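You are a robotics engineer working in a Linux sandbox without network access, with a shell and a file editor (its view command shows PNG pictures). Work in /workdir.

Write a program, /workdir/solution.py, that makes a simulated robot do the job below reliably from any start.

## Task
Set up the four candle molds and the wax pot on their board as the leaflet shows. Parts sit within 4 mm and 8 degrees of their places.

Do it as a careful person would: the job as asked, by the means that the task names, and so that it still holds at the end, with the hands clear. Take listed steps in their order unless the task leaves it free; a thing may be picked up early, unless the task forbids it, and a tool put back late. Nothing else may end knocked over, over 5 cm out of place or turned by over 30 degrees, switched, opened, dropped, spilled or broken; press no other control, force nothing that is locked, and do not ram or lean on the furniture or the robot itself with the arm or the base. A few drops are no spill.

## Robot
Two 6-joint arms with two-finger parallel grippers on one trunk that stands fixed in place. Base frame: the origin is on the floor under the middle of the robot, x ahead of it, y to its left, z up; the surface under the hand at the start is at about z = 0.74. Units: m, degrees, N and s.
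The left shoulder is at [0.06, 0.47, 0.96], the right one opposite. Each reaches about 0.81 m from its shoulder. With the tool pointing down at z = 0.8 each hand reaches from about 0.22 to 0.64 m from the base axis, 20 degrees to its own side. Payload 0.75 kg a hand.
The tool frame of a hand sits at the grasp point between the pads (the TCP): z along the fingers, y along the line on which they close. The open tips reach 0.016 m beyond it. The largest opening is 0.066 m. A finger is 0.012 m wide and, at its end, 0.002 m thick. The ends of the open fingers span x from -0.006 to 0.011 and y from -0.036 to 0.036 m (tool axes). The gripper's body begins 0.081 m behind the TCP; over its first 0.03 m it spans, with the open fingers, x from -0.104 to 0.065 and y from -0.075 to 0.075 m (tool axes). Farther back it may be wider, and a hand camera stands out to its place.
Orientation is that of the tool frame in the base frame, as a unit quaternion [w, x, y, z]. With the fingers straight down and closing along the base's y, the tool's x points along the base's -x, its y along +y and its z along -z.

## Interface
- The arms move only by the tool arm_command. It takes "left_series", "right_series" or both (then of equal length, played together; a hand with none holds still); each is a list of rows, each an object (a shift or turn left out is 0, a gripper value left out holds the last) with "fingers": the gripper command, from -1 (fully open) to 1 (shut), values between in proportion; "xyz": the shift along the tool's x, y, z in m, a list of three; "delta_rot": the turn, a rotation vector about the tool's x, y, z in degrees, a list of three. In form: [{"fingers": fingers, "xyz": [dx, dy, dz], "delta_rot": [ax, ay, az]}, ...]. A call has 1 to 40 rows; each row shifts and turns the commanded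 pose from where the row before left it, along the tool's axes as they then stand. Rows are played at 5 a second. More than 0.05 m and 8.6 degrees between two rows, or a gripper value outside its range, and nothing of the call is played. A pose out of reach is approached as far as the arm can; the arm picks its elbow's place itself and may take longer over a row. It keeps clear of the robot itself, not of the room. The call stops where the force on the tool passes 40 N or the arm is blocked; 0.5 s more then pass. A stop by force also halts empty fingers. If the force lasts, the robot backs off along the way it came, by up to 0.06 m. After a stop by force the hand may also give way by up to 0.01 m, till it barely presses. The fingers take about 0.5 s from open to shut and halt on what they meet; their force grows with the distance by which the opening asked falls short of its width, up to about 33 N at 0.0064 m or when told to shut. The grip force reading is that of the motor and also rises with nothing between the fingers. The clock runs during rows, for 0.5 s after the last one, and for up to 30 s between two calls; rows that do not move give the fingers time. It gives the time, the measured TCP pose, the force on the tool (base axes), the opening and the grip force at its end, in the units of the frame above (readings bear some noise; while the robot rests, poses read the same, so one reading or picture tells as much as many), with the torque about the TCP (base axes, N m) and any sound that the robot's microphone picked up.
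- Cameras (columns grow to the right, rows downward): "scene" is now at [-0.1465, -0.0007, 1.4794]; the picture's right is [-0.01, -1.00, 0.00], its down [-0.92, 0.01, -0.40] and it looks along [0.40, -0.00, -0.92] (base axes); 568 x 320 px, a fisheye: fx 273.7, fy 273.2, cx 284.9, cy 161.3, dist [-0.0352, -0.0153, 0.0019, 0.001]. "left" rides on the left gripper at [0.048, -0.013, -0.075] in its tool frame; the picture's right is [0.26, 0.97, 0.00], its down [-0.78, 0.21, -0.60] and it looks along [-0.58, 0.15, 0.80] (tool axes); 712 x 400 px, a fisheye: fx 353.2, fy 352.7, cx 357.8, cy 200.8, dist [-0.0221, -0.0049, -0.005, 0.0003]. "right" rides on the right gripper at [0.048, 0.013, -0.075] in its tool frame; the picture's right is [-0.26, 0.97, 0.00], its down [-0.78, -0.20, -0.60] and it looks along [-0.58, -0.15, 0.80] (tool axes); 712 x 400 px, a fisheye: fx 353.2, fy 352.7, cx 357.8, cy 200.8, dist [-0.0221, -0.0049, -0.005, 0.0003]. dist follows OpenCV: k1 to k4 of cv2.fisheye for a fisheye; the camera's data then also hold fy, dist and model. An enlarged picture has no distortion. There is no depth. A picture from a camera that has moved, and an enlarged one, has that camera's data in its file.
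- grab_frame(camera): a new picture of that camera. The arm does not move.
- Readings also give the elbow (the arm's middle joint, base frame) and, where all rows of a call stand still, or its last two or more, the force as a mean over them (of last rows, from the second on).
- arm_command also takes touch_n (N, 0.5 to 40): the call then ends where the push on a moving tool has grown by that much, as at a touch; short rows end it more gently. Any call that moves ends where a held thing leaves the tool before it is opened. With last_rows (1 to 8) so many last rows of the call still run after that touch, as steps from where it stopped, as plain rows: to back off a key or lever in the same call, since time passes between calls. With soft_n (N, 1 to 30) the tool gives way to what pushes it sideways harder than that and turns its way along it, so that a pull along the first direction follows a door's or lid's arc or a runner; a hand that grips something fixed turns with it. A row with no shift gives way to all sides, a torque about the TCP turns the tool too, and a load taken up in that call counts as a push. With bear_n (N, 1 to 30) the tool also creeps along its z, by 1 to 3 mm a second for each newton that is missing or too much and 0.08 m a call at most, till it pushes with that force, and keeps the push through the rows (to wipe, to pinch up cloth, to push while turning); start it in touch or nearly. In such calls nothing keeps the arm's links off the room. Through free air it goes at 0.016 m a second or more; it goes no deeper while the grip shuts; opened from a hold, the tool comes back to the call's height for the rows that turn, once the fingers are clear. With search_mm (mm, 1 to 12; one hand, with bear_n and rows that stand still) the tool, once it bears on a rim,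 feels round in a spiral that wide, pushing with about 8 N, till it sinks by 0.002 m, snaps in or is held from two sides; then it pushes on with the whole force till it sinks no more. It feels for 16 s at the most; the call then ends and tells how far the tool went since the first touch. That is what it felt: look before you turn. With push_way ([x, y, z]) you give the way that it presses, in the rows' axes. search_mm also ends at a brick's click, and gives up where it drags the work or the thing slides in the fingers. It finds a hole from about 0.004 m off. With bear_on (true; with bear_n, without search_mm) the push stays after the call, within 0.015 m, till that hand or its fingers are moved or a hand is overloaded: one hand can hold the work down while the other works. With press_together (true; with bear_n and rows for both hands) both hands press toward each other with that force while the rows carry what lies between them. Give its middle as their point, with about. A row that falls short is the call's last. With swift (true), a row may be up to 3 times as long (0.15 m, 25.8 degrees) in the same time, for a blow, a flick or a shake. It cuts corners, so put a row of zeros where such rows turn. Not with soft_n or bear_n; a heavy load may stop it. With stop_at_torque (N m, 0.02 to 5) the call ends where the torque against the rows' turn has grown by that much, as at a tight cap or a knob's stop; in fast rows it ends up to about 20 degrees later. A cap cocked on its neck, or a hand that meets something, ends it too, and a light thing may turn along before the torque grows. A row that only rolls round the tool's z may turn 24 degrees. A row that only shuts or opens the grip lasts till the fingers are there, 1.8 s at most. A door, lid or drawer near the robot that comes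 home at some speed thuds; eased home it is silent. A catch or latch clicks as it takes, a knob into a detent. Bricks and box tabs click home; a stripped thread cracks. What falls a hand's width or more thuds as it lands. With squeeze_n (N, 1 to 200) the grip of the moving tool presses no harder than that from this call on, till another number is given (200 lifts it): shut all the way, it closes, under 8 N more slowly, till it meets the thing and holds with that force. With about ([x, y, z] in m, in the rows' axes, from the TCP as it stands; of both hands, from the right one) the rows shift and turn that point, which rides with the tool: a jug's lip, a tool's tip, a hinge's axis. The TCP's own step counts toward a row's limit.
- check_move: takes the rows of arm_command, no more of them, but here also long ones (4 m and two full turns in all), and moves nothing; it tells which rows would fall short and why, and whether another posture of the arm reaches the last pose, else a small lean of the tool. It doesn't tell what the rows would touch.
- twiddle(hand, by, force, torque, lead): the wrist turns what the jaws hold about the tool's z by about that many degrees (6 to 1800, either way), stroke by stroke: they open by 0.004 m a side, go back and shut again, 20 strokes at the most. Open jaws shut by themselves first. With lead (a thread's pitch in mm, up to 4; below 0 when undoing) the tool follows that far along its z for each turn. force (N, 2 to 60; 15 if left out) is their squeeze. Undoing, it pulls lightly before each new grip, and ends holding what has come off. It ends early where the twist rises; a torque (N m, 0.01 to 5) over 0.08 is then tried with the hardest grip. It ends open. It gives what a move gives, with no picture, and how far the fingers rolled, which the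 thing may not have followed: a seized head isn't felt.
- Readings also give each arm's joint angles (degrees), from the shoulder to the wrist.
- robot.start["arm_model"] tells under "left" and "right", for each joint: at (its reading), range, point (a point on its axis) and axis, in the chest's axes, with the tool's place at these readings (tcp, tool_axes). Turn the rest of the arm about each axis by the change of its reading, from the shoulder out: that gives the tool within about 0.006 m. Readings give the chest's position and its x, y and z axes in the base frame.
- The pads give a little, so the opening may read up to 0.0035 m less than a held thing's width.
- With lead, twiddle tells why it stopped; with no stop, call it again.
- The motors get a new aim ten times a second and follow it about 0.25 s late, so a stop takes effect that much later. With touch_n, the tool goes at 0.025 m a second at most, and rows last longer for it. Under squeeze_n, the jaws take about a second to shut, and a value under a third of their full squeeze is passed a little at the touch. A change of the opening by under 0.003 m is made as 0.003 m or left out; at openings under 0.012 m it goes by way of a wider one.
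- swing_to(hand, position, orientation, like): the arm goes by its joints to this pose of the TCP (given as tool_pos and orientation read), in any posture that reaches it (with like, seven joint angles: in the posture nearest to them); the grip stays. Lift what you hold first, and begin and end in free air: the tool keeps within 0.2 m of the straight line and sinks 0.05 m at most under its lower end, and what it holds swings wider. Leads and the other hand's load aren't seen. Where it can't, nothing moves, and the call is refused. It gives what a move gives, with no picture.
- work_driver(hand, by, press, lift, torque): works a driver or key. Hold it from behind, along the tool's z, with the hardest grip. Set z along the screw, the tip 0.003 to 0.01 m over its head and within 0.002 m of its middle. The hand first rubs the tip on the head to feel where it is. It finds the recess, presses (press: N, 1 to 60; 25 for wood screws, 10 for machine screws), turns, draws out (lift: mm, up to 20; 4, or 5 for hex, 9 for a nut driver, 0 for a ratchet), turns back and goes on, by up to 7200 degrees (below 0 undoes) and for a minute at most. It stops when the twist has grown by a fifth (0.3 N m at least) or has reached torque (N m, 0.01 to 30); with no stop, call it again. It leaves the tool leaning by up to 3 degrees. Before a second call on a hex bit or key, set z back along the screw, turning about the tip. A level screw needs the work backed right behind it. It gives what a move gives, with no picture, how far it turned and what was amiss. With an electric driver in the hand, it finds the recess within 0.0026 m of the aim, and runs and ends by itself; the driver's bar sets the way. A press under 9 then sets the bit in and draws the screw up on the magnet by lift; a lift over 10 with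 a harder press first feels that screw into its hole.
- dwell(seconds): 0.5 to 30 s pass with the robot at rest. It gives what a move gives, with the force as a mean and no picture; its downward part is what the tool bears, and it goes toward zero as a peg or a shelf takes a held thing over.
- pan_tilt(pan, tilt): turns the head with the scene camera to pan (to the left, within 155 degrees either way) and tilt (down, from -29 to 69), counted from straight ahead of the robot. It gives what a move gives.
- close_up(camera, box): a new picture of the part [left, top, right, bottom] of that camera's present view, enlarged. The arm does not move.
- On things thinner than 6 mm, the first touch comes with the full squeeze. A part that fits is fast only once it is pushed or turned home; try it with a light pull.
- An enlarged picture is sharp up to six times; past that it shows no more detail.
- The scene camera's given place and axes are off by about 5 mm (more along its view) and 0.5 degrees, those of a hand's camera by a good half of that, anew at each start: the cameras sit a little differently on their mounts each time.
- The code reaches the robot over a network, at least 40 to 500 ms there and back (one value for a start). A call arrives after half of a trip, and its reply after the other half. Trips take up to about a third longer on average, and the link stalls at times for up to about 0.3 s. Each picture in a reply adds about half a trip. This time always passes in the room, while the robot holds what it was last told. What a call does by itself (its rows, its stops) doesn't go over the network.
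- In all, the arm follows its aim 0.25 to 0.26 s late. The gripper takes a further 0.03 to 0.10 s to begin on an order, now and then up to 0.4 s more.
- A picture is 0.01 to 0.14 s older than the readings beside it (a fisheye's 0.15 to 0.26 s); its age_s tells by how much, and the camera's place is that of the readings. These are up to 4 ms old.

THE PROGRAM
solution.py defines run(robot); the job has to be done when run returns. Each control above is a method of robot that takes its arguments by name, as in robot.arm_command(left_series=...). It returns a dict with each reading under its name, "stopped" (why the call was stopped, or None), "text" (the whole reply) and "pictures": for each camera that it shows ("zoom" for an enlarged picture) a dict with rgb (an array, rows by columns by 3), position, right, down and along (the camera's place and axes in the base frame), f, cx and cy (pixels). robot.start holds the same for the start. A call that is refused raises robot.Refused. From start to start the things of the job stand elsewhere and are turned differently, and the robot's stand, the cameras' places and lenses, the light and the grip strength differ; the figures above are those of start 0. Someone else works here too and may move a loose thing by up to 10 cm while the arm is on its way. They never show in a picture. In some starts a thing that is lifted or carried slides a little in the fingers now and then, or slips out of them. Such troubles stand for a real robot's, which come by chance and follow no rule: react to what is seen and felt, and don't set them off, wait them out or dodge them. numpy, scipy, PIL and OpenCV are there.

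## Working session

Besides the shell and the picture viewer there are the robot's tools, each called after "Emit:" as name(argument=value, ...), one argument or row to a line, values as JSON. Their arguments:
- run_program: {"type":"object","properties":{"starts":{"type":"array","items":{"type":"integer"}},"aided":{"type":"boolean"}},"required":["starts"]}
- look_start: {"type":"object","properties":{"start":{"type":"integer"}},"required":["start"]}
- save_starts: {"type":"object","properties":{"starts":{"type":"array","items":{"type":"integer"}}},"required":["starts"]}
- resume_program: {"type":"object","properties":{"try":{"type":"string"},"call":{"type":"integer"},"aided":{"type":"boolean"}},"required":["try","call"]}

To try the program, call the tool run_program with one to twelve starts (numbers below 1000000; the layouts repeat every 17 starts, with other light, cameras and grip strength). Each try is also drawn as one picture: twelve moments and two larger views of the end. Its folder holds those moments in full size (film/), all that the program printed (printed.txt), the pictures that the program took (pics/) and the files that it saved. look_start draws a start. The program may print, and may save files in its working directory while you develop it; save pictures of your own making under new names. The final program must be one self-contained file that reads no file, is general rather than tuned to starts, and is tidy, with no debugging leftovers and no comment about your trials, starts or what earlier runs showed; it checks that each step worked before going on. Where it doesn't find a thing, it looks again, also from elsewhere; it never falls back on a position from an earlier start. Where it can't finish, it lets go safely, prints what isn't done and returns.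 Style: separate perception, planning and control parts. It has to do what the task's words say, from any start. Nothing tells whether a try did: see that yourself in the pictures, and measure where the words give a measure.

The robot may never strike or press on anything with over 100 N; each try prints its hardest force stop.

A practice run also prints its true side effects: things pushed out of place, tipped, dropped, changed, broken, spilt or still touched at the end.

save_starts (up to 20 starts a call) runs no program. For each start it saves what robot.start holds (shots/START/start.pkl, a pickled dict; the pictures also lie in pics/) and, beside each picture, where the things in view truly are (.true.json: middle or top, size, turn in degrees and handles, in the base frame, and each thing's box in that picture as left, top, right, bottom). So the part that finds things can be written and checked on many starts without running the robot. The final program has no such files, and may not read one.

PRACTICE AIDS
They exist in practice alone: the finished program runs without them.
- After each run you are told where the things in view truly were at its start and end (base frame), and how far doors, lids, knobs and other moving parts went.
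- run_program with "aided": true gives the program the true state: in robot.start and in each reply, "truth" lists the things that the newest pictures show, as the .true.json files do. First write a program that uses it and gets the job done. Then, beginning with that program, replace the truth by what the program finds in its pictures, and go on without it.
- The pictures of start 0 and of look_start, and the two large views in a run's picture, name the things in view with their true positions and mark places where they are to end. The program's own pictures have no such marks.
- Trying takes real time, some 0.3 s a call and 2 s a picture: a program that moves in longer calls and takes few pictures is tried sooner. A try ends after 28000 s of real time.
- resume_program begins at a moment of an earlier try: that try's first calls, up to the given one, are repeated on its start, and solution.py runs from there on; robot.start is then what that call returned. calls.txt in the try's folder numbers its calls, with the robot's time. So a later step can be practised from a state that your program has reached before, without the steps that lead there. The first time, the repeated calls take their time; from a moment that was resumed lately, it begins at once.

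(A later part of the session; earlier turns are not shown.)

```bash
cd /workdir; cat src/70_job*
```

```text
# ======================================================================================================================
# The job
# ======================================================================================================================

PARKED = np.array([-21, -18.5, 115.5, 0, 83, -21]) * DEG
TRIED_OFFSETS = np.array([(0, 0, 0), (0, 0, 0), (1, 1, 0), (-1, -1, 0), (0, 0, 0), (1, -1, 0), (-1, 1, 0), (0, 0, 0)]) * MM
SCAN_SPOTS = np.array(list(itertools.product((0.34, 0.55), (-0.42, -0.14, 0.14, 0.42), (TABLE_Z,))))
CLEAR_HEIGHT = 0.98
MOST_ATTEMPTS = 8


class Job:
    def __init__(self, robot):
        self.link, self.scene, self.places = Link(robot), Scene(), leaflet_steps()
        self.arms = [Arm(self.link, side) for side in ("left", "right")]
        self.eyes, self.planner = Eyes(self.link, self.scene), Planner(self.scene, self.arms)

    def run(self):
        for task in (self.work, self.withdraw):
            try:
                task()
            except Trouble as trouble:
                print(f"Giving up: {trouble}.")
        undone = Counter(place.kind.name for place in self.places if place not in self.scene.placed)
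        print("Not in place: " + ", ".join(f"{count} x {name}" for name, count in undone.items()) if undone
              else "All parts are in place.")

    def work(self):
        while len(self.scene.placed) < len(self.places):
            self.next_step()

    def next_step(self):
        """Fills the next place. After a setback it takes stock and tries again, in other postures where it can."""
        setbacks, upset = 0, False
        for arm in self.arms:
            arm.mishaps.clear()
        for _ in range(MOST_ATTEMPTS):
            try:
                if upset:
                    self.recover()
                self.get_bearings(setbacks)
                upset = False
                if self.fill(self.planner.next_place(self.places), setbacks):
                    return
            except Trouble as trouble:
                print(f"Setback: {trouble}.")
                setbacks, upset = setbacks + 1, True
                for arm in self.arms:
                    arm.mishaps.append(arm.angles())
        raise Trouble("too many setbacks")

    def withdraw(self):
        """Puts down what is still held and takes the hands away."""
        self.free_hands()
        for arm in self.arms:
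            if arm.load:
                self.put_down(arm)
            self.park(arm)

    def free_hands(self):
        """Notes what has slipped from the fingers, and takes the empty hands away."""
        self.link.call("dwell", seconds=1)
        for arm in self.arms:
            if arm.load and arm.width() < 1.5 * MM:
                arm.load.fall()
                arm.load = None
            if not arm.load and not is_parked(arm):
                arm.set_fingers(max(arm.opening, arm.width()))
                with suppress(Trouble):
                    arm.move(backed(arm.pose, 30 * MM))
                self.park(arm)

    def recover(self):
        """Frees the hands after a setback. One that holds a part rises with it and takes the grip as it now is."""
        self.free_hands()
        for arm in self.arms:
            if arm.load:
                self.travel(arm, climb(arm, arm.angles(), CLEAR_HEIGHT)[-1])
                self.eyes.check_load(arm)
                arm.grip = Grip(inverse(arm.load.local), arm.grip.width, arm.grip.opening, 0)

    def get_bearings(self, setbacks):
        """Finds out what isn't known: where the cameras sit, where the things are and how the arms' readings are off."""
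        for arm in self.arms:
            if not arm.mount_measured:
                self.travel(arm, PARKED + np.array([0, 0, 0, 0, 0, 20 * DEG]) * setbacks)
                self.eyes.find_mount(arm)
        for part in self.scene.lost():
            if part.fell_from is not None:
                self.look_round(part)
        if self.scene.board.lost or (self.scene.lost() and setbacks % 3 < 2):
            for arm in self.arms:
                self.park(arm)
            self.eyes.survey()
        for arm in self.arms[::-1]:
            self.calibrate(arm)
        if self.scene.lost():
            self.comb_table(self.scene.lost()[0].pose[:3, 3])

    def calibrate(self, arm):
        tried = []
        while len(arm.calibration.samples) < 5:
            if len(tried) == 10:
                self.scene.board.lost = True
                raise Trouble(f"the {arm.side} camera doesn't find the board")
            tried.append(self.planner.calibration_posture(arm, tried))
            self.go(arm, arm.calibration.forward(tried[-1]))
            self.eyes.calibrate(arm)

    def look_round(self, part):
        """Looks for a fallen part from several sides."""
        spot, looks = part.fell_from[:3, 3] - (0, 0, 0.02), []
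        arm = self.planner.nearest_arm(spot)
        arm.set_fingers(WIDEST)
        for angles in self.planner.postures_round(arm, spot):
            self.go(arm, arm.calibration.forward(angles))
            looks.append(self.eyes.hand_view(arm, square_round(spot, 0.1), 0))
        if looks:
            self.eyes.find_fallen(part, looks)

    def comb_table(self, last_seen):
        """Looks for lost things from the hands, outward from where one was last seen."""
        for spot in sorted(SCAN_SPOTS, key=lambda spot: np.linalg.norm(spot - last_seen)):
            arm = self.planner.nearest_arm(spot)
            if self.scene.lost() and not arm.load and self.look_at(arm, spot, 0.26):
                self.eyes.scan(arm, spot)

    def look_at(self, arm, spot, height):
        """Brings a hand's camera to a height above a spot; tells whether it could."""
        postures = self.planner.viewing_postures(arm, [spot], [height])
        if postures:
            self.go(arm, arm.calibration.forward(postures[0]))
        return bool(postures)

    def travel(self, arm, angles):
        arm.follow(self.planner.route(arm, angles), 0.6 if arm.load else 1.0)

    def park(self, arm):
        if not is_parked(arm):
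            self.travel(arm, PARKED)

    def go(self, arm, tool, alone=True):
        """Brings a hand to a pose over the top of everything; if alone, with the other hand out of the way."""
        for other in self.arms:
            if other is not arm and alone:
                self.park(other)
        angles = arm.calibration.solve(tool)
        if not np.isfinite(angles).all():
            raise Trouble(f"the {arm.side} arm doesn't reach there")
        self.travel(arm, angles)

    def fill(self, place, setbacks):
        """Brings a part to a place, or as far as a spot on the table on the way there; tells whether it has arrived."""
        board = self.scene.board
        for part in self.planner.parts_for(place, self.places):
            seat = part.kind.nearest_alike(place.seat, inverse(board.pose) @ part.pose)
            if part.fell_from is not None and is_near(part.pose, board.pose @ seat):
                part.put_on(board)
                return self.accept(part, place)
            if plan := self.planner.plan(part, place, setbacks):
                return self.carry_out(plan, part, place)
            if part.base in self.arms:
                return self.put_down(part.base)
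        raise Trouble(f"no {place.kind.name} is to be seen that a hand can bring to its place")

    def carry_out(self, plan, part, place):
        arm, seat = plan.put.arm, inverse(self.scene.board.pose) @ plan.put.where
        if not plan.take.arm.load:
            self.take(plan.take, part)
        for giving, taking in plan.meetings:
            self.hand_over(giving, taking)
        if plan.arrives:
            self.insert(arm, seat, place)
            return self.confirm(arm, part, place)
        self.go(arm, arm.pose_for(raised(plan.put.where, HOVER)))
        self.eyes.check_load(arm)
        self.set_down(arm, plan.put.where)
        return False

    def confirm(self, arm, part, place):
        """Checks that a part sits in its place, if need be with a second look from higher up."""
        if not (self.eyes.is_seated(arm, part) or self.look_at(arm, part.middle(), 0.17) and self.eyes.is_seated(arm, part)):
            part.fall()
            raise Trouble(f"the {part.kind.name} doesn't sit in its place")
        return self.accept(part, place)

    def accept(self, part, place):
        self.scene.placed[place] = part
        print(f"Placed a {part.kind.name}.")
        return True

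    def close_on(self, arm, grip, part):
        """Goes in from the stand-off and shuts the fingers on the part, which they centre and square up."""
        tool, tips = part.pose @ grip.tool, pose(FINGER_TIP)
        arm.settle(backed(tool, STAND_OFF / 2), FINGER_TIP, 1.2 * MM)
        arm.move(tool, 0.3)
        arm.settle(tool, FINGER_TIP, 0.8 * MM)
        if arm.miss(tool, FINGER_TIP) > 5 * MM:
            raise Trouble(f"the fingers don't get round the {part.kind.name}")
        arm.set_fingers(0.0)
        if not max(1.5 * MM, grip.width - 4.5 * MM) < arm.width() < grip.width + 2.5 * MM:
            arm.set_fingers(grip.opening)
            raise Trouble(f"the fingers missed the {part.kind.name}")
        off = step_between(tips, inverse(arm.pose) @ tool @ tips) * (1, 0, 1, 0, 1, 0)
        arm.load, arm.grip, arm.first_hold = part, grip, nudged(tips, off) @ inverse(grip.tool @ tips)
        part.base, part.local, part.fell_from = arm, arm.first_hold, None

    def take(self, stance, part):
        arm, part.pose, part.handled = stance.arm, stance.where, True
        arm.set_fingers(stance.grip.opening)
        self.go(arm, backed(stance.tool(), STAND_OFF))
        self.eyes.find_part(arm, part)
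        self.close_on(arm, stance.grip, part)
        arm.move(raised(arm.pose, LIFT), 0.25, free=False)
        self.eyes.check_load(arm)

    def let_go(self, arm):
        arm.load = None
        arm.set_fingers(arm.grip.opening)
        arm.move(backed(arm.pose, STAND_OFF), 0.4)

    def hand_over(self, giving, taking):
        giver, taker, part = giving.arm, taking.arm, giving.arm.load
        self.go(giver, giver.pose_for(giving.where))
        self.eyes.check_load(giver)
        giver.first_hold = part.local = part.local @ inverse(giving.where) @ taking.where
        taker.set_fingers(taking.grip.opening)
        self.go(taker, backed(part.pose @ taking.grip.tool, STAND_OFF), alone=False)
        self.eyes.find_part(taker, part)
        self.close_on(taker, taking.grip, part)
        self.let_go(giver)
        giver.move(backed(giver.pose, STAND_OFF))
        self.park(giver)
        self.eyes.check_load(taker)

    def set_down(self, arm, where):
        self.lower(arm, where, 0)
        arm.load.base, arm.load.local = None, shifted(where, (arm.load.pose - where)[:3, 3] * (1, 1, 0))
        self.let_go(arm)

    def put_down(self, arm):
        """Gets rid of a load that can't be taken any farther as it is held. It may topple once it is let go."""
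        part, where = arm.load, self.planner.resting_place(arm)
        self.go(arm, arm.pose_for(raised(where, HOVER)))
        self.set_down(arm, where)
        part.fall()

    def lower(self, arm, seat, end):
        """Lowers the load in growing strides to a height above a seat, or till something bears it; gives its height."""
        height = aimed = arm.load.pose[2, 3] - seat[2, 3]
        stride, unloaded = 8 * MM, arm.upward_force()
        while height > end + 1.5 * MM:
            goal = (end or -2.5 * MM) if aimed > end else aimed - 3 * MM
            aimed, stride = aimed - stride if aimed - stride > goal + 2 * MM else goal, min(stride + 2 * MM, 16 * MM)
            arm.move(arm.pose_for(raised(seat, aimed)), 0.2, free=False)
            height = arm.load.pose[2, 3] - seat[2, 3]
            if height - aimed > (2.5 if arm.upward_force() > unloaded + 4.5 else 9) * MM:
                break
        return height

    def line_up(self, arm, seat, gates, gate, height, offset):
        """Brings the load's foot to a height just above a gate, and gives the seat as it has to be aimed for there."""
        board, free = self.scene.board, gate == max(gates)
        for _ in range(3):
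            self.eyes.watch(arm, raised(board.pose @ seat, gate)[:3, 3], gates[gate], free)
            goal = board.pose @ shifted(seat, self.planner.guides_offset(gates[gate]) + offset)
            tool, foot = arm.pose_for(raised(goal, height)), arm.load.local[:3, 3]
            near = arm.miss(tool, foot) < 2.5 * MM or not free
            arm.settle(tool, foot, (0.6 if near else 1.5) * MM, free)
            if near:
                break
        return goal

    def pass_gate(self, arm, seat, gates, gate):
        """Lowers the load through a gate to the next one or to its seat, trying to each side where it is held up."""
        end, rim = max((other + 3 * MM for other in gates if other < gate), default=0), gate
        for attempt, offset in enumerate(TRIED_OFFSETS):
            goal = self.line_up(arm, seat, gates, gate, rim + 3 * MM, offset)
            height = self.lower(arm, goal, end)
            if height < end + np.clip(0.4 * (gate - end), (2.2 + 0.2 * attempt) * MM, 8 * MM):
                return
            rim = max(gate, height)
            arm.move(arm.pose_for(raised(goal, rim + 4 * MM)), free=False)
        raise Trouble(f"the {arm.load.kind.name} doesn't go in")

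    def insert(self, arm, seat, place):
        """Puts the load into a place; the seat is that of the place, turned or canted as the load is to go in."""
        board, part = self.scene.board, arm.load
        self.go(arm, arm.pose_for(raised(board.pose @ seat, max(place.gates) + HOVER)))
        part.berths[board] = part.kind.nearest_alike(place.seat, seat)
        for gate in sorted(place.gates, reverse=True):
            self.pass_gate(arm, seat, place.gates, gate)
        part.put_on(board)
        self.let_go(arm)


def is_parked(arm):
    return np.abs(arm.angles() - PARKED).max() < 5 * DEG


def run(robot):
    Job(robot).run()
```

```bash
cd /workdir; cat src/00_head.py src/10_geometry.py src/20_shape.py src/21_models.py
```

```text
"""Sets up the candle mold set on its board, step by step as its leaflet shows.

Perception fits edge models of the parts to enlarged camera pictures and learns how far the arms' readings are off.
Planning picks a hand and a grasp that reach and clear both ends of each move, with a hand-over where one arm can't.
Control steers the soft arms by their joint readings and sets the parts down under the eye of the cameras.
Lengths are in metres; a pose is a 4 x 4 matrix; a part's own frame has its origin in the middle of its foot.
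"""
import itertools
from collections import Counter
from contextlib import suppress
from dataclasses import dataclass
from functools import cached_property, lru_cache

import cv2
import numpy as np
from scipy.spatial import ConvexHull, KDTree
from scipy.spatial.transform import Rotation

MM = 0.001
DEG = np.pi / 180
TABLE_Z = 0.74
# ======================================================================================================================
# Geometry
# ======================================================================================================================


def rotation(vector):
    return cv2.Rodrigues(np.array(vector, float))[0]


def pose(xyz=(0, 0, 0), turn=(0, 0, 0)):
    """The pose at xyz, turned by a rotation vector or matrix."""
    result = np.eye(4)
    result[:3, :3] = turn if np.ndim(turn) == 2 else rotation(turn)
    result[:3, 3] = xyz
    return result


def upright(x, y, z, yaw=0.0):
    return pose((x, y, z), (0, 0, yaw))


def inverse(frame):
    return pose(-frame[:3, :3].T @ frame[:3, 3], frame[:3, :3].T)


def carry(frame, points):
    return np.asarray(points) @ frame[:3, :3].T + frame[:3, 3]


def shifted(frame, xyz):
    """The pose moved along the base's axes."""
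    return pose(xyz) @ frame


def raised(frame, height):
    return shifted(frame, (0, 0, height))


def nudged(frame, step):
    """The pose moved by a shift and a rotation vector in its own axes."""
    return frame @ pose(step[:3], step[3:])


def step_between(start, end):
    """The step that nudges start into end."""
    change = inverse(start) @ end
    return np.concatenate([change[:3, 3], Rotation.from_matrix(change[:3, :3]).as_rotvec()])


def apart(first, second):
    """Distance and angle between two poses."""
    step = step_between(first, second)
    return np.linalg.norm(step[:3]), np.linalg.norm(step[3:])


def yaw_of(frame):
    return np.arctan2(frame[1, 0], frame[0, 0])


def lean_of(frame):
    return np.arccos(np.clip(frame[2, 2], -1, 1))


def wrapped(angle, period=2 * np.pi):
    return (angle + period / 2) % period - period / 2


def unit(vectors):
    return vectors / (np.linalg.norm(vectors, axis=-1, keepdims=True) + 1e-12)


def spread(shift, turn):
    """Standard deviations of a pose, from millimetres and degrees (one value or three of each)."""
    return np.concatenate([np.ones(3) * shift * MM, np.ones(3) * turn * DEG])


class Convex:
    """A convex solid, kept as its bounding planes."""

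    def __init__(self, corners):
        hull = ConvexHull(corners)
        planes = hull.equations[np.unique(hull.equations.round(6), axis=0, return_index=True)[1]]
        self.normals, self.offsets = planes[:, :3], planes[:, 3]
        self.corners = np.asarray(corners, float)[hull.vertices]
        self.faces = np.asarray(corners, float)[hull.simplices]

    def distance(self, points):
        """How far the points lie outside; near corners this is less than the true distance."""
        return (self.normals @ np.atleast_2d(points).T + self.offsets[:, None]).max(axis=0)

    def hides(self, eye, points, margin):
        """Which lines of sight from the eye to the points enter the solid, grown by the margin."""
        at_eye = self.normals @ eye + self.offsets - margin
        rate = self.normals @ (points - eye).T
        crossing = -at_eye[:, None] / np.where(np.abs(rate) < 1e-12, 1e-12, rate)
        enters = np.where(rate < 0, crossing, 0).max(axis=0)
        leaves = np.where(rate >= 0, crossing, 1).min(axis=0)
        return (enters > 0) & (enters < np.minimum(leaves, 1))
# ======================================================================================================================
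# Models of the things (their measures are in millimetres)
# ======================================================================================================================


class Shape:
    """The edges that a camera can see on a thing, and the solids that make it up."""

    def __init__(self, colour=None, spacing=1.5):
        self.colour, self.spacing = colour, spacing
        self.points, self.tangents = np.zeros((0, 3)), np.zeros((0, 3))
        self.rounds, self.solids = np.zeros((0, 8)), []

    def samples(self, points, tangents):
        self.points = np.vstack([self.points, points * MM])
        self.tangents = np.vstack([self.tangents, unit(np.broadcast_to(tangents, points.shape))])
        return self

    def line(self, start, end):
        start, end = np.array(start, float), np.array(end, float)
        length = np.linalg.norm(end - start)
        inset = min(0.25, 1.2 / length)
        fractions = np.linspace(inset, 1 - inset, max(3, round(length / self.spacing)))
        return self.samples(start + fractions[:, None] * (end - start), end - start)

    def loop(self, corners):
        for start, end in zip(corners, np.roll(corners, -1, axis=0)):
            self.line(start, end)
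        return self

    def rectangle(self, half_x, half_y, z, x=0.0, y=0.0):
        return self.loop([(x + i * half_x, y + j * half_y, z) for i, j in QUADRANTS])

    def circle(self, radius, z, x=0.0):
        angles = np.linspace(0, 2 * np.pi, max(16, round(2 * np.pi * radius / self.spacing)), endpoint=False)
        cos, sin, zero = np.cos(angles), np.sin(angles), 0 * angles
        return self.samples(np.c_[x + radius * cos, radius * sin, zero + z], np.c_[-sin, cos, zero])

    def solid(self, corners):
        self.solids.append(Convex(np.array(corners, float) * MM))
        return self

    def block(self, half_x, half_y, low, high, x=0.0, y=0.0):
        return self.solid([(x + i * half_x, y + j * half_y, z) for i, j in QUADRANTS for z in (low, high)])

    def uprights(self, half_x, half_y, low, high, x=0.0, y=0.0):
        for i, j in QUADRANTS:
            self.line((x + i * half_x, y + j * half_y, low), (x + i * half_x, y + j * half_y, high))
        return self

    def box(self, half_x, half_y, low, high, x=0.0, y=0.0):
        self.rectangle(half_x, half_y, low, x, y).rectangle(half_x, half_y, high, x, y)
        return self.uprights(half_x, half_y, low, high, x, y).block(half_x, half_y, low, high, x, y)

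    def bevelled_box(self, half_x, half_y, height, bevel):
        corners, halves = [], np.array([half_x, half_y, height / 2])
        for axis, side in itertools.product(range(3), (-1, 1)):
            signs = np.insert(np.array(QUADRANTS), axis, side, axis=1)
            corners.append(signs * (halves - bevel * (np.arange(3) != axis)) + (0, 0, height / 2))
            self.loop(corners[-1])
        return self.solid(np.vstack(corners))

    def rod(self, start, end, radius, end_radius=None):
        """A round solid, whose two outline edges depend on where it is seen from."""
        start, end, end_radius = np.array(start, float), np.array(end, float), end_radius or radius
        length, axis = np.linalg.norm(end - start), unit(end - start)
        flare = (end_radius - radius) / length
        for way in np.arange(1.5, length - 1.4, self.spacing):
            self.rounds = np.vstack([self.rounds, (*(start + way * axis) * MM, *axis, (radius + way * flare) * MM, flare)])
        across = np.linalg.svd(axis[None])[2][1:]
        angles = np.linspace(0, 2 * np.pi, 24 if radius > 5 else 8, endpoint=False)
        ring = np.c_[np.cos(angles), np.sin(angles)] @ across
        return self.solid(np.vstack([start + radius * ring, end + end_radius * ring]))

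    def cylinder(self, radius, low, high, top_radius=None):
        self.circle(radius, low).circle(top_radius or radius, high)
        return self.rod((0, 0, low), (0, 0, high), radius, top_radius)

    def edges(self, eye, most=10 ** 4):
        """Points and tangents of the edges that the thing doesn't hide itself from an eye in its frame."""
        centres, axes, radii, flares = np.split(self.rounds, (3, 6, 7), axis=1)
        along = ((eye - centres) * axes).sum(axis=1, keepdims=True)
        out = eye - centres - along * axes
        cos = np.clip((radii + flares * along) / (np.linalg.norm(out, axis=1, keepdims=True) + 1e-9), -1, 1)
        points, tangents, sideways = [self.points], [self.tangents], np.abs(cos[:, 0]) < 0.95
        for side in (-1, 1):
            radial = cos * unit(out) + side * np.sqrt(1 - cos ** 2) * np.cross(axes, unit(out))
            points.append((centres + radii * radial)[sideways])
            tangents.append(unit(axes + flares * radial)[sideways])
        every = sum(map(len, points)) // most + 1
        points, tangents = np.vstack(points)[::every], np.vstack(tangents)[::every]
        seen = ~self.hides(eye, points, -0.15 * MM)
        return points[seen], tangents[seen]

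    def hides(self, eye, points, margin):
        hidden = np.zeros(len(points), bool)
        for solid in self.solids:
            hidden |= solid.hides(eye, points, margin)
        return hidden

    def distance(self, points):
        return np.min([solid.distance(points) for solid in self.solids], axis=0)

    @cached_property
    def corners(self):
        return np.vstack([solid.corners for solid in self.solids])

    @cached_property
    def size(self):
        return np.ptp(self.corners, axis=0)

    @cached_property
    def middle(self):
        return (self.corners.min(axis=0) + self.corners.max(axis=0)) / 2

    @cached_property
    def skin(self):
        """Points all over the surface, some millimetres apart."""
        stride = np.clip(self.size.max() / 20, 3 * MM, 10 * MM)
        points = [self.corners, self.points]
        for face in np.vstack([solid.faces for solid in self.solids]):
            count = int(np.linalg.norm(face - np.roll(face, 1, axis=0), axis=1).max() / stride) + 1
            i, j = np.tril_indices(count + 1)
            points.append(np.c_[count - i, i - j, j] @ face / count)
        points = np.vstack(points)
        return points[np.unique((points / stride).round(), axis=0, return_index=True)[1]]


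QUADRANTS = ((1, 1), (-1, 1), (-1, -1), (1, -1))
# Hue range in degrees and saturation range, after white balance on the table.
COLOURS = {"wood": ((15, 48), (0.25, 1)), "green": ((80, 160), (0.12, 1)), "red": ((-15, 18), (0.45, 1)),
           "blue": ((190, 235), (0.3, 1)), "brass": ((32, 58), (0.4, 1)), "brown": ((5, 38), (0.2, 1))}

BOARD_TOP, BOARD_FLOOR = 28, 8
PILLAR_X, POCKET_XS, POT_X = -150, (-62, 6, 74), 152
RACK_SLOTS = (-63, -21, 21, 63)
FINGER_TIP = np.array([2.5, 0, 16]) * MM


def board_shape():
    shape = Shape("wood", 2.5).rectangle(200, 50, BOARD_TOP).rectangle(200, 50, 2).block(200, 50, 0, BOARD_TOP - 1.2)
    shape.spacing = 1.8
    shape.rectangle(30.6, 30.6, BOARD_TOP, PILLAR_X).rectangle(29.6, 29.6, BOARD_TOP - 1, PILLAR_X)
    shape.rectangle(24.95, 24.95, BOARD_TOP - 0.3, PILLAR_X)
    for side in (-1, 1):
        shape.rectangle(5.55, 20, BOARD_TOP + 0.15, PILLAR_X + side * 38.5)
    for x in POCKET_XS:
        shape.circle(22.1, BOARD_TOP, x)
    return shape.circle(28.4, BOARD_TOP, POT_X)


def rack_shape():
    shape, ends = Shape("wood", 2.0), [-99] + [y + side * 2.5 for y in RACK_SLOTS for side in (-1, 1)] + [81]
    for low, high in zip(ends[::2], ends[1::2]):
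        shape.rectangle(37.5, (high - low) / 2, 23, 0, (high + low) / 2)
    return shape.rectangle(37.5, 90, 0, 0, -9).uprights(37.5, 90, 0, 23, 0, -9).block(37.5, 90, 0, 22.5, 0, -9)


def leaflet_shape():
    sheet = [(0, -211, 0), (0, 211, 0), (150, 211, 260), (150, -211, 260)]
    return Shape(None, 6).loop(sheet).solid(sheet + [(150, -211, 0), (150, 211, 0)])


def with_funnel(shape, top):
    return shape.rectangle(5.3, 5.3, top).rectangle(2.5, 2.5, top - 2.8)


def seal_shape():
    return with_funnel(Shape("red", 1.2).box(24.6, 24.6, 0, 15).rectangle(23.6, 23.6, 16), 16)


def collar_shape():
    shape = Shape("green", 1.5).rectangle(34.5, 34.5, 0).rectangle(34.5, 34.5, 14).uprights(34.5, 34.5, 0, 14)
    shape.rectangle(23.5, 23.5, 14)
    for side in (-1, 1):
        shape.block(34.5, 5.5, 0, 14, 0, side * 29).block(5.5, 34.5, 0, 14, side * 29, 0)
    for i, j in QUADRANTS:
        for half_x, half_y, x, y in ((5, 2, i * 29.5, j * 10.5), (2, 5, j * 10.5, i * 29.5)):
            shape.rectangle(half_x, half_y, 23.3, x, y).uprights(half_x, half_y, 14, 23.3, x, y)
            shape.block(half_x, half_y, 14, 23.3, x, y)
    return shape


def beam_shape(colour, half):
    """The bridge or a wick bar: a beam on two low feet, with a hole for the pin."""
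    shape = Shape(colour, 1.2).rectangle(half, 8, 18).uprights(half, 8, 0, 18).block(half, 8, 4, 18)
    for side in (-1, 1):
        shape.line((5 - half, side * 8, 4), (half - 5, side * 8, 4))
        shape.rectangle(2.5, 8, 0, side * (half - 2.5)).block(2.5, 8, 0, 5, side * (half - 2.5))
    return with_funnel(shape, 18)


def long_pin_shape():
    return Shape(None, 1.2).rod((0, 0, 0), (0, 0, 99), 2).cylinder(7, 99, 113).circle(5, 115)


def short_pin_shape():
    return Shape("brass", 1.2).cylinder(17, 0, 2).rod((0, 0, 2), (0, 0, 79), 2).circle(2, 79)


def with_handle(shape):
    bends = ((27, 0, 65.4), (47.6, 0, 64.5), (47.6, 0, 35.4), (27, 0, 31.2))
    for start, end in zip(bends, bends[1:]):
        shape.rod(start, end, 2.6)
    return shape


def finger_edges(width):
    """The outline of both fingers as the hand's own camera sees them when they are wide open."""
    shape = Shape(None, 1.0)
    for side in (-1, 1):
        gap, mirror = np.array([0, width / MM / 2, 0]), np.array([1, side, 1])
        for start, end in (((7.4, 0, 16), (-2.4, 0, 16)), ((-2.4, 0, 16), (-18.1, 4.35, -28)),
                           ((7.4, 2.28, 16), (14.8, 17.7, -20))):
            shape.line((gap + start) * mirror, (gap + end) * mirror)
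    return shape


@lru_cache(maxsize=None)
def fingers_shape(width):
    blade = [(x, y, 16) for x in (-2.4, 7.4) for y in (0, 2.3)] + [(x, y, -41) for x in (-23, 19.5) for y in (5.3, 26.5)]
    root = [(x, y, z) for x, z in ((-23, -41), (20, -40), (28, -46), (28, -56), (21, -76), (-28, -76), (-28, -56))
            for y in (5, 27)]
    shape = Shape()
    for side, piece in itertools.product((-1, 1), (blade, root)):
        shape.solid((np.array(piece) + (0, width / MM / 2, 0)) * (1, side, 1))
    return shape


@lru_cache(maxsize=None)
def hand_shape(width):
    """The fingers at an opening, and with a little to spare the rail, the camera, the motor and the wrist."""
    shape = Shape()
    shape.solids += fingers_shape(width).solids
    shape.block(35, 81, -116, -72).block(21, 34, -104, -62, 50)
    return shape.block(47, 32, -154, -87, -63).block(40, 40, -239, -112)
```

```bash
cd /workdir; cat src/22_kinds.py src/32_eyes.py
```

```text
DOWN = pose(turn=np.diag([-1.0, 1.0, -1.0]))
WIDEST = 66 * MM


@dataclass(eq=False)
class Grip:
    """A way to hold a part: the tool's pose in the part's frame, the width held and the opening to come and go with."""
    tool: np.ndarray
    width: float
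    opening: float
    cost: float


def grips(centre, width, across=0, tilts=range(-45, 46, 5), cost=0.0, rolled=0, deeper=0):
    """Grips with the fingertips on both sides of a centre, or so much deeper, coming down the part's z.

    They close along its y, turned by across degrees about its z and rolled about its x. The hand is tilted about the
    line on which it closes.
    """
    return [Grip(pose(np.array(centre) * MM, (rolled * DEG, 0, 0)) @ upright(0, 0, 0, (across + flip) * DEG) @ DOWN
                 @ pose(turn=(0, tilt * DEG, 0)) @ pose((0, 0, deeper * MM) - FINGER_TIP),
                 width * MM, min(WIDEST, (width + 14) * MM), cost)
            for flip, tilt in itertools.product((0, 180), tilts)]


@dataclass(eq=False)
class Kind:
    """A kind of thing. It looks the same so many times in a turn as it has folds; a round one has none.

    The side grips serve to pass it from hand to hand, the spare ones to pick it up where it has fallen over.
    It can rest on the table tipped about its x by one of the tips. For more reach it may be put in canted about its x
    by one of the cants, and settles level when let go. Both are in degrees.
    """
    name: str
    shape: Shape
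    folds: int
    grips: list = ()
    side_grips: list = ()
    spare_grips: list = ()
    tips: tuple = (0,)
    cants: tuple = (0,)

    def __post_init__(self):
        self.side_grips, self.spare_grips = (list(filter(self.fits, some)) for some in (self.side_grips, self.spare_grips))
        self.grips = list(filter(self.fits, self.grips)) + self.side_grips

    def fits(self, grip):
        """Whether the open hand stays clear of the thing."""
        return hand_shape(round(grip.opening, 3)).distance(carry(inverse(grip.tool), self.shape.skin)).min() > 2 * MM

    def alike(self, where):
        """The poses in which the thing looks as it does in this one."""
        count = self.folds or 24
        return np.array([where @ pose(turn=(0, 0, 2 * np.pi * i / count)) for i in range(count)])

    def resting(self, turned):
        """The pose, turned like this one, in which the thing touches the ground with its middle over the origin."""
        corners = self.shape.corners @ turned[:3, :3].T
        return pose(-np.r_[turned[:2, :3] @ self.shape.middle, corners[:, 2].min()], turned[:3, :3])

    def nearest_alike(self, where, other):
        return min(self.alike(where), key=lambda alike: apart(alike, other)[1])


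def panel(name, width):
    at_top = grips((0, 0, 87), 4) + grips((0, 0, 90), width, 90, cost=2)
    low_down = [grip for z in (45, 68) for grip in grips((width / 2 - 10, 0, z), 4, tilts=range(-80, 81, 5), cost=3)]
    from_side = grips((width / 2 - 11, 0, 45), 4, tilts=(-110, -90, 90, 110), cost=1)
    by_edges = [grip for z in (50, 65) for grip in grips((0, 0, z), width, 90, range(30, 151, 10), 2, deeper=2.3)]
    return Kind(name, Shape().bevelled_box(width / 2, 2, 100, 0.5), 2, at_top + low_down, from_side, by_edges, (90,))


def beam(name, colour, half, offset, cants, by_ends=()):
    """The bridge or a wick bar. It is gripped across its middle or, for more reach, to one side or askew."""
    across = [grip for x in (0, -offset, offset) for grip in grips((x, 0, 11), 16, cost=(x / 8) ** 2)]
    askew = [grip for x, rolled in itertools.product((0, -offset, offset), (-36, -28, -18, 18, 28, 36))
             for grip in grips((x, 0, 11), 19.5, 0, range(-30, 31, 10), abs(rolled) / 3 + abs(x) / 8, rolled, 1.5)]
    overturned = [grip for x in (12 - half, half - 12) for rolled, width in ((90, 14), (-90, 14), (180, 16))
                  for grip in grips((x, 0, 11), width, 0, range(-45, 46, 15), 2, rolled, 2)]
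    return Kind(name, beam_shape(colour, half), 2, [*across, *by_ends, *askew], (), overturned, (0, 90, 180), cants)


BOARD = Kind("board", board_shape(), 1)
RACK = Kind("rack", rack_shape(), 1)
BLOCK = Kind("pin block", Shape("wood").box(22, 22, 0, 30), 4)
LEAFLET = Kind("leaflet", leaflet_shape(), 1)
SEAL = Kind("floor seal", seal_shape(), 4, grips((0, 0, 8), 49.2))
WIDE_PANEL, NARROW_PANEL = panel("wide panel", 59), panel("narrow panel", 49)
COLLAR = Kind("collar", collar_shape(), 4, grips((29.5, 0, 18.5), 25, tilts=range(-35, 36, 5)))
BRIDGE = beam("bridge", "green", 40, 13, (0, -4, 4, -8, 8, -12, 12))
LONG_PIN = Kind("long wick pin", long_pin_shape(), 0,
                grips((0, 0, 106), 14) + grips((0, 0, 70), 4, tilts=range(-80, 81, 10), cost=3),
                grips((-3, 0, 70), 4, tilts=(-90, 90), cost=1) + grips((-3, 0, 40), 4, tilts=(-110, 110), cost=1),
                grips((0, 0, 106), 14, tilts=range(50, 131, 10), deeper=3), (87,))
MOLD = Kind("votive mold", Shape().cylinder(20.6, 0.5, 50, 23).circle(20.1, 50), 0, grips((0, 0, 38), 45),
            spare_grips=grips((0, 0, 30), 44, tilts=range(45, 66, 5), cost=2), tips=(0, 87))
SHORT_PIN = Kind("short wick pin", short_pin_shape(), 0, grips((0, 0, 68), 4),
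                 spare_grips=grips((0, 0, 32), 4, tilts=range(50, 121, 10), cost=2, deeper=3), tips=(0, 102))
BAR = beam("wick bar", "brown", 29, 16, (0, -4, 4, -8, 8), grips((0, 0, 11), 58, 90, cost=2))
POT = Kind("wax pot", with_handle(Shape("blue").cylinder(27.4, 1.3, 74).circle(24.3, 74)), 1,
           grips((0, 0, 58), 54.8) + grips((0, 0, 58), 54.8, 30, cost=0.5) + grips((0, 0, 58), 54.8, -30, cost=0.5))
HANDLE, POT_BODY = with_handle(Shape("blue", 1.0)), Shape().cylinder(27.4, 0, 74)


@dataclass(eq=False)
class Place:
    """Where a part belongs in the board's frame.

    The gates are the heights above that seat at which it enters something on its way down, each with the places
    of the parts that it has to fit there.
    """
    kind: Kind
    seat: np.ndarray
    gates: dict


def leaflet_steps():
    """The places of all parts, in the leaflet's order."""
    def add(kind, x, y, z, yaw, gates):
        places.append(Place(kind, upright(x * MM, y * MM, z * MM, yaw * DEG), {h * MM: on for h, on in gates.items()}))
        return places[-1]

    places = []
    seal = add(SEAL, PILLAR_X, 0, BOARD_TOP, 0, {6: []})
    wide = [add(WIDE_PANEL, PILLAR_X, y, BOARD_FLOOR, 0, {36: [seal], 20: []}) for y in (27.3, -27.3)]
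    narrow = [add(NARROW_PANEL, PILLAR_X + x, 0, BOARD_FLOOR, 90, {100: wide, 36: [seal], 20: []}) for x in (27.3, -27.3)]
    collar = add(COLLAR, PILLAR_X, 0, 98, 0, {10: wide + narrow})
    bridge = add(BRIDGE, PILLAR_X, 0, 108, 0, {13: [collar]})
    add(LONG_PIN, PILLAR_X, 0, 34, 0, {92: [bridge], 10: []})
    molds = [add(MOLD, x, 0, BOARD_FLOOR, 0, {20: []}) for x in POCKET_XS]
    pins = [add(SHORT_PIN, x, 0, 12, 0, {46: [mold]}) for x, mold in zip(POCKET_XS, molds)]
    for x, mold, pin in zip(POCKET_XS, molds, pins):
        add(BAR, x, 0, 54, 90, {38: [pin], 4: [mold]})
    add(POT, POT_X, 0, BOARD_FLOOR, 0, {20: []})
    return places
# ======================================================================================================================
# Perception: keeping track of the scene
# ======================================================================================================================

INVENTORY = [RACK, BLOCK, POT, SEAL, COLLAR, BRIDGE] + [SHORT_PIN] * 3 + [BAR] * 3 + [MOLD] * 3
PANEL_FACE = np.array(list(itertools.product((-15, 0, 15), (0,), (80, 90)))) * MM
STRIPS = ((0.16, 0.66), (-0.28, 0.32), (-0.64, -0.14))
HEAD_TURNS = ((0, 50), (8, 60), (-8, 42))
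LEAST_MERIT = 0.44
PLAY_IN = {RACK: spread((7, 1.5, 0.4), (3, 0.5, 1)), BLOCK: spread((1.5, 1.5, 0.4), (3, 3, 1))}
PLAYS_IN_HAND = (spread((2, 0.7, 1.5), (2, 6, 2.5)), spread((8, 0.7, 14), (2, 25, 2.5)),
                 spread((20, 0.7, 25), (2, 60, 2.5)), spread((3, 4, 4), (40, 6, 2.5)))


class Trouble(Exception):
    """A step didn't work."""


class Scene:
    """What is known of the things on the table."""

    def __init__(self):
        self.board, self.leaflet = Thing(BOARD, np.eye(4), lost=True), Thing(LEAFLET, upright(0.76, 0, TABLE_Z))
        self.all = [self.board, self.leaflet] + [Thing(kind, np.eye(4), lost=True) for kind in INVENTORY]
        self.placed, self.footprints = {}, []

    def things(self):
        return [thing for thing in self.all if not thing.lost and not (isinstance(thing.base, Thing) and thing.base.lost)]

    def lost(self):
        return [thing for thing in self.all if thing.lost]

    def loose(self, kind):
        return [thing for thing in self.things() if thing.kind is kind and thing not in self.placed.values()]

    def seat(self, place):
        return self.board.pose @ place.seat

    def cloud(self, without=None):
        return np.vstack([thing.skin() for thing in self.things() if thing is not without])


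class Eyes:
    """Takes pictures and brings the scene and the arms' calibrations up to date with them.

    Once a hand's camera is calibrated, its pose is taken as it is reckoned, and what it sees is moved to match.
    """

    def __init__(self, link, scene):
        self.link, self.scene, self.head = link, scene, None
        self.lenses = {name: Lens(picture) for name, picture in link.readings["pictures"].items()}

    def view(self, name, camera, points, margin):
        box = self.lenses[name].box_round(carry(inverse(camera.pose), points), margin)
        return View(self.link.call("close_up", camera=name, box=box)["pictures"]["zoom"], camera)

    def hand_view(self, arm, points, margin):
        """A picture of the points from a hand's camera, and all that may hide something in it."""
        camera = Body(arm.pose @ arm.mount)
        fingers = Body(inverse(arm.mount), fingers_shape(round(arm.width(), 3)), camera)
        return self.view(arm.side, camera, points, margin), [*self.scene.things(), fingers]

    def survey(self):
        """Looks for all lost things from the head, which turns another way if it doesn't find the board."""
        for pan, tilt in HEAD_TURNS:
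            turned = self.head is None
            if turned:
                self.link.call("pan_tilt", pan=pan, tilt=tilt)
                self.head = Body(camera_pose(self.link.call("grab_frame", camera="scene")["pictures"]["scene"]))
            views = [self.view("scene", self.head, np.array(list(itertools.product((0.24, 0.78), ys, (0.74, 0.8)))), 0)
                     for ys in STRIPS]
            if self.scene.board.lost:
                self.find_board(views, turned)
            if not self.scene.board.lost:
                if turned:
                    self.find_leaflet(views[1])
                return self.find_lost(views)
            self.head = None
        raise Trouble("the board isn't to be seen")

    def scan(self, arm, spot):
        """Looks for all lost things round a spot from a hand."""
        self.find_lost([self.hand_view(arm, square_round(spot, 0.15), 0)[0]])

    def find_board(self, views, with_head):
        board = self.scene.board
        for found in search(views[1:2], BOARD, 1, []):
            board.pose = found.pose
        doubts = {board: sliding(board, 20, 5)}
        if with_head:
            doubts[self.head] = Doubt(self.head, self.head.pose, spread((4, 4, 7), 0.5))
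        sightings = [Sighting(view, board, self.scene.placed.values()) for view in views]
        fit(sightings, doubts, (4 * MM, 2 * MM, 1 * MM))
        board.lost = sightings[1].merit() < LEAST_MERIT

    def find_leaflet(self, view):
        leaflet = self.scene.leaflet
        sighting = Sighting(view, leaflet)
        leaflet.pose = sweep([sighting], leaflet.pose, spread((160, 250, 0), (0, 0, 30)), 8 * MM, 30000) @ leaflet.pose
        fit([sighting], {leaflet: sliding(leaflet, 20, 5)}, (10 * MM, 5 * MM, 3 * MM))

    def find_lost(self, views):
        """Looks for lost things on the table: for one that was handled, near where it was and also lying over."""
        scene = self.scene
        for kind in dict.fromkeys(thing.kind for thing in scene.lost()):
            lost = [thing for thing in scene.lost() if thing.kind is kind]
            where = (lost[0].pose[:2, 3] + [[-0.2], [0.2]], kind.tips) if lost[0].handled else ()
            for thing, (found, merit) in zip(lost, search(views, kind, len(lost), scene.things(), *where).items()):
                if merit > LEAST_MERIT:
                    thing.base, thing.local, thing.lost = None, found.pose, False
                    thing.fell_from = found.pose if lean_of(found.pose) > 0.1 else None
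                    scene.footprints.append(thing.pose[:2, 3])
                    self.fill_holder(views, thing)

    def find_fallen(self, part, looks):
        """Looks for a fallen part in pictures from several sides, each with what may hide something in it."""
        merit, found = search_fallen(*zip(*looks), part, self.scene.things())
        if merit > LEAST_MERIT:
            part.pose, part.lost = found, False

    def fill_holder(self, views, holder):
        """Adds the long pin to its block and the panels to their rack; the narrow panels are the dark ones."""
        known = {thing.kind for thing in self.scene.all}
        if holder.kind is BLOCK and LONG_PIN not in known:
            self.scene.all.append(Thing(LONG_PIN, pose((0, 0, 4 * MM)), holder))
        if holder.kind is RACK and WIDE_PANEL not in known:
            slots = sorted((pose((0, y * MM, 4 * MM)) for y in RACK_SLOTS),
                           key=lambda slot: brightness(views, carry(holder.pose @ slot, PANEL_FACE)))
            self.scene.all += [Thing(kind, slot, holder) for kind, slot in zip([NARROW_PANEL] * 2 + [WIDE_PANEL] * 2, slots)]

    def find_mount(self, arm):
        """Measures where the hand's camera sits, from how it sees the open fingers."""
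        camera, fingers = Body(arm.mount), Body(np.eye(4), finger_edges(WIDEST))
        sighting = Sighting(self.view(arm.side, camera, fingers.shape.points[::8] * (1, 0.5, 1), 200), fingers)
        doubts = {camera: Doubt(camera, camera.pose, spread(3, 0.3))}
        camera.pose = inverse(sweep([sighting], np.eye(4), spread(9, 0))) @ camera.pose
        fit([sighting], doubts, (1 * MM, 0.5 * MM, 0.3 * MM))
        if sighting.support() < 0.8:
            raise Trouble(f"the {arm.side} camera doesn't see its fingers")
        arm.mount, arm.mount_measured = camera.pose, True

    def calibrate(self, arm):
        """Learns from a look at the board, if that shows it well, how far the arm's readings are off."""
        board = self.scene.board
        view, blockers = self.hand_view(arm, carry(board.pose, board.shape.points[::20]), 200)
        camera, sighting = view.camera, Sighting(view, board, blockers)
        turn = np.clip(3 * np.linalg.norm(arm.calibration.deviations(arm.angles())[3:]) / DEG, 2.5, 9)
        camera.pose = inverse(sweep([sighting], camera.pose, spread(0, turn), 3 * MM, 30000)) @ camera.pose
        sighting.pick_edges()
        if len(sighting.points) > 100:
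            pivot = pose(carry(board.pose, sighting.points.mean(axis=0)))
            camera.pose = inverse(sweep([sighting], pivot, spread((9, 9, 12), (2, 2, 1)), 1 * MM, 30000)) @ camera.pose
            covariance = fit([sighting], {camera: Doubt(camera, camera.pose, spread(15, 4))},
                             (3 * MM, 2 * MM, 1.2 * MM, 0.7 * MM, 0.4 * MM))[camera]
            if sighting.support() > 0.7:
                to_tool = step_transfer(inverse(arm.mount))
                arm.calibration.learn(arm.angles(), camera.pose @ inverse(arm.mount), to_tool @ covariance @ to_tool.T)

    def find_base(self, view, blockers, base, spot):
        """Finds the board or a holder near its known pose, if enough of it is in the picture."""
        known, base.pose = base.pose, upright(*base.pose[:2, 3], TABLE_Z, yaw_of(base.pose))
        sighting, (shift, turn) = Sighting(view, base, blockers), (4, 0.8) if base.kind is BOARD else (10, 6)
        if len(sighting.points) < 60:
            base.pose = known
        elif sighting.find(pose(spot), *plays_on_table(shift, turn)) < 0.35:
            base.lost = True
            raise Trouble(f"the {base.kind.name} isn't where it was")

    def find_part(self, arm, part):
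        """Finds a part near its known pose, from the hand that is to take it."""
        holder = part.base if isinstance(part.base, Thing) else None
        shown = [part, holder] if holder else [part]
        view, blockers = self.hand_view(arm, np.vstack([thing.corners() for thing in shown]), 60 / len(shown) ** 2)
        if holder:
            self.find_base(view, blockers, holder, part.pose[:3, 3])
            pivot, plays = part.pose, (PLAY_IN[holder.kind], spread((9, 4, 8), 7))
        elif part.base or part.fell_from is not None:
            pivot, plays = pose(part.middle()), (spread(5, 3), spread(10, 6))
        else:
            pivot, plays = pose(part.pose[:3, 3]), plays_on_table(14, 10 if part.kind.folds else 0)
        if Sighting(view, part, blockers).find(pivot, *plays) < 0.4:
            if holder:
                part.fall()
            part.lost = not part.base
            raise Trouble(f"the {part.kind.name} isn't where it was")

    def find_load(self, arm, view, blockers):
        """Finds how the part sits in the fingers: much as it was taken hold of, unless it has plainly slid."""
        load, before, tips = arm.load, arm.load.local, pose(FINGER_TIP)
        load.local = arm.first_hold
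        if Sighting(view, load, blockers).find(arm.pose @ tips, *PLAYS_IN_HAND) < 0.35:
            load.local = before
            raise Trouble(f"the {load.kind.name} isn't in the hand as it should be")
        slide, turn = apart(inverse(arm.first_hold) @ tips, inverse(load.local) @ tips)
        if slide > 3 * MM or turn > 7 * DEG:
            arm.first_hold = load.local
        if slide > 12 * MM or turn > 12 * DEG:
            raise Trouble(f"the {load.kind.name} has slid far in the fingers")

    def check_load(self, arm):
        self.find_load(arm, *self.hand_view(arm, arm.load.corners(), 50))

    def watch(self, arm, spot, guides, free):
        """Finds the board round a spot, the parts that are in the given places on it, and how a free load is held."""
        parts = [self.scene.placed[guide] for guide in guides]
        points = np.vstack([square_round(spot, 0.06), *(part.corners() for part in (*parts, arm.load))])
        view, blockers = self.hand_view(arm, points, 25)
        if free:
            self.find_load(arm, view, blockers)
        self.find_base(view, blockers, self.scene.board, spot)
        for part in parts:
            before = part.local
            if Sighting(view, part, blockers).find(part.pose, spread((1.5, 1.5, 0.5), (2, 2, 3))) < 0.4:
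                part.local = before

    def is_seated(self, arm, part):
        """Finds a part that has been let go at its berth on the board, and tells whether it sits there."""
        seat = part.local = part.berths[self.scene.board]
        spot = part.pose[:3, 3]
        view, blockers = self.hand_view(arm, np.vstack([part.corners(), square_round(spot, 0.05)]), 25)
        self.find_base(view, blockers, self.scene.board, spot)
        support = Sighting(view, part, blockers).find(part.pose, spread((2, 2, 1), (3, 3, 5)), spread((6, 6, 10), (10, 10, 20)))
        return support > 0.4 and is_near(part.local, seat)


def is_near(where, seat):
    distance, angle = apart(where, seat)
    return distance < 3.5 * MM and angle < 7 * DEG


def square_round(spot, half):
    return spot + half * np.c_[QUADRANTS, np.zeros(4)]


def plays_on_table(shift, turn):
    """How far a thing on the table may seem to be off: first with the camera's height taken as known, then not."""
    return spread((shift, shift, 1.2), (0.3, 0.3, turn)), spread((shift + 3, shift + 3, 8), (1, 1, turn))


def brightness(views, points):
    view = max(views, key=lambda view: view.contains(carry(inverse(view.camera.pose), points)).sum())
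    return np.median(sample(view.rgb, view.project(carry(inverse(view.camera.pose), points))[None]).mean(axis=2))
```

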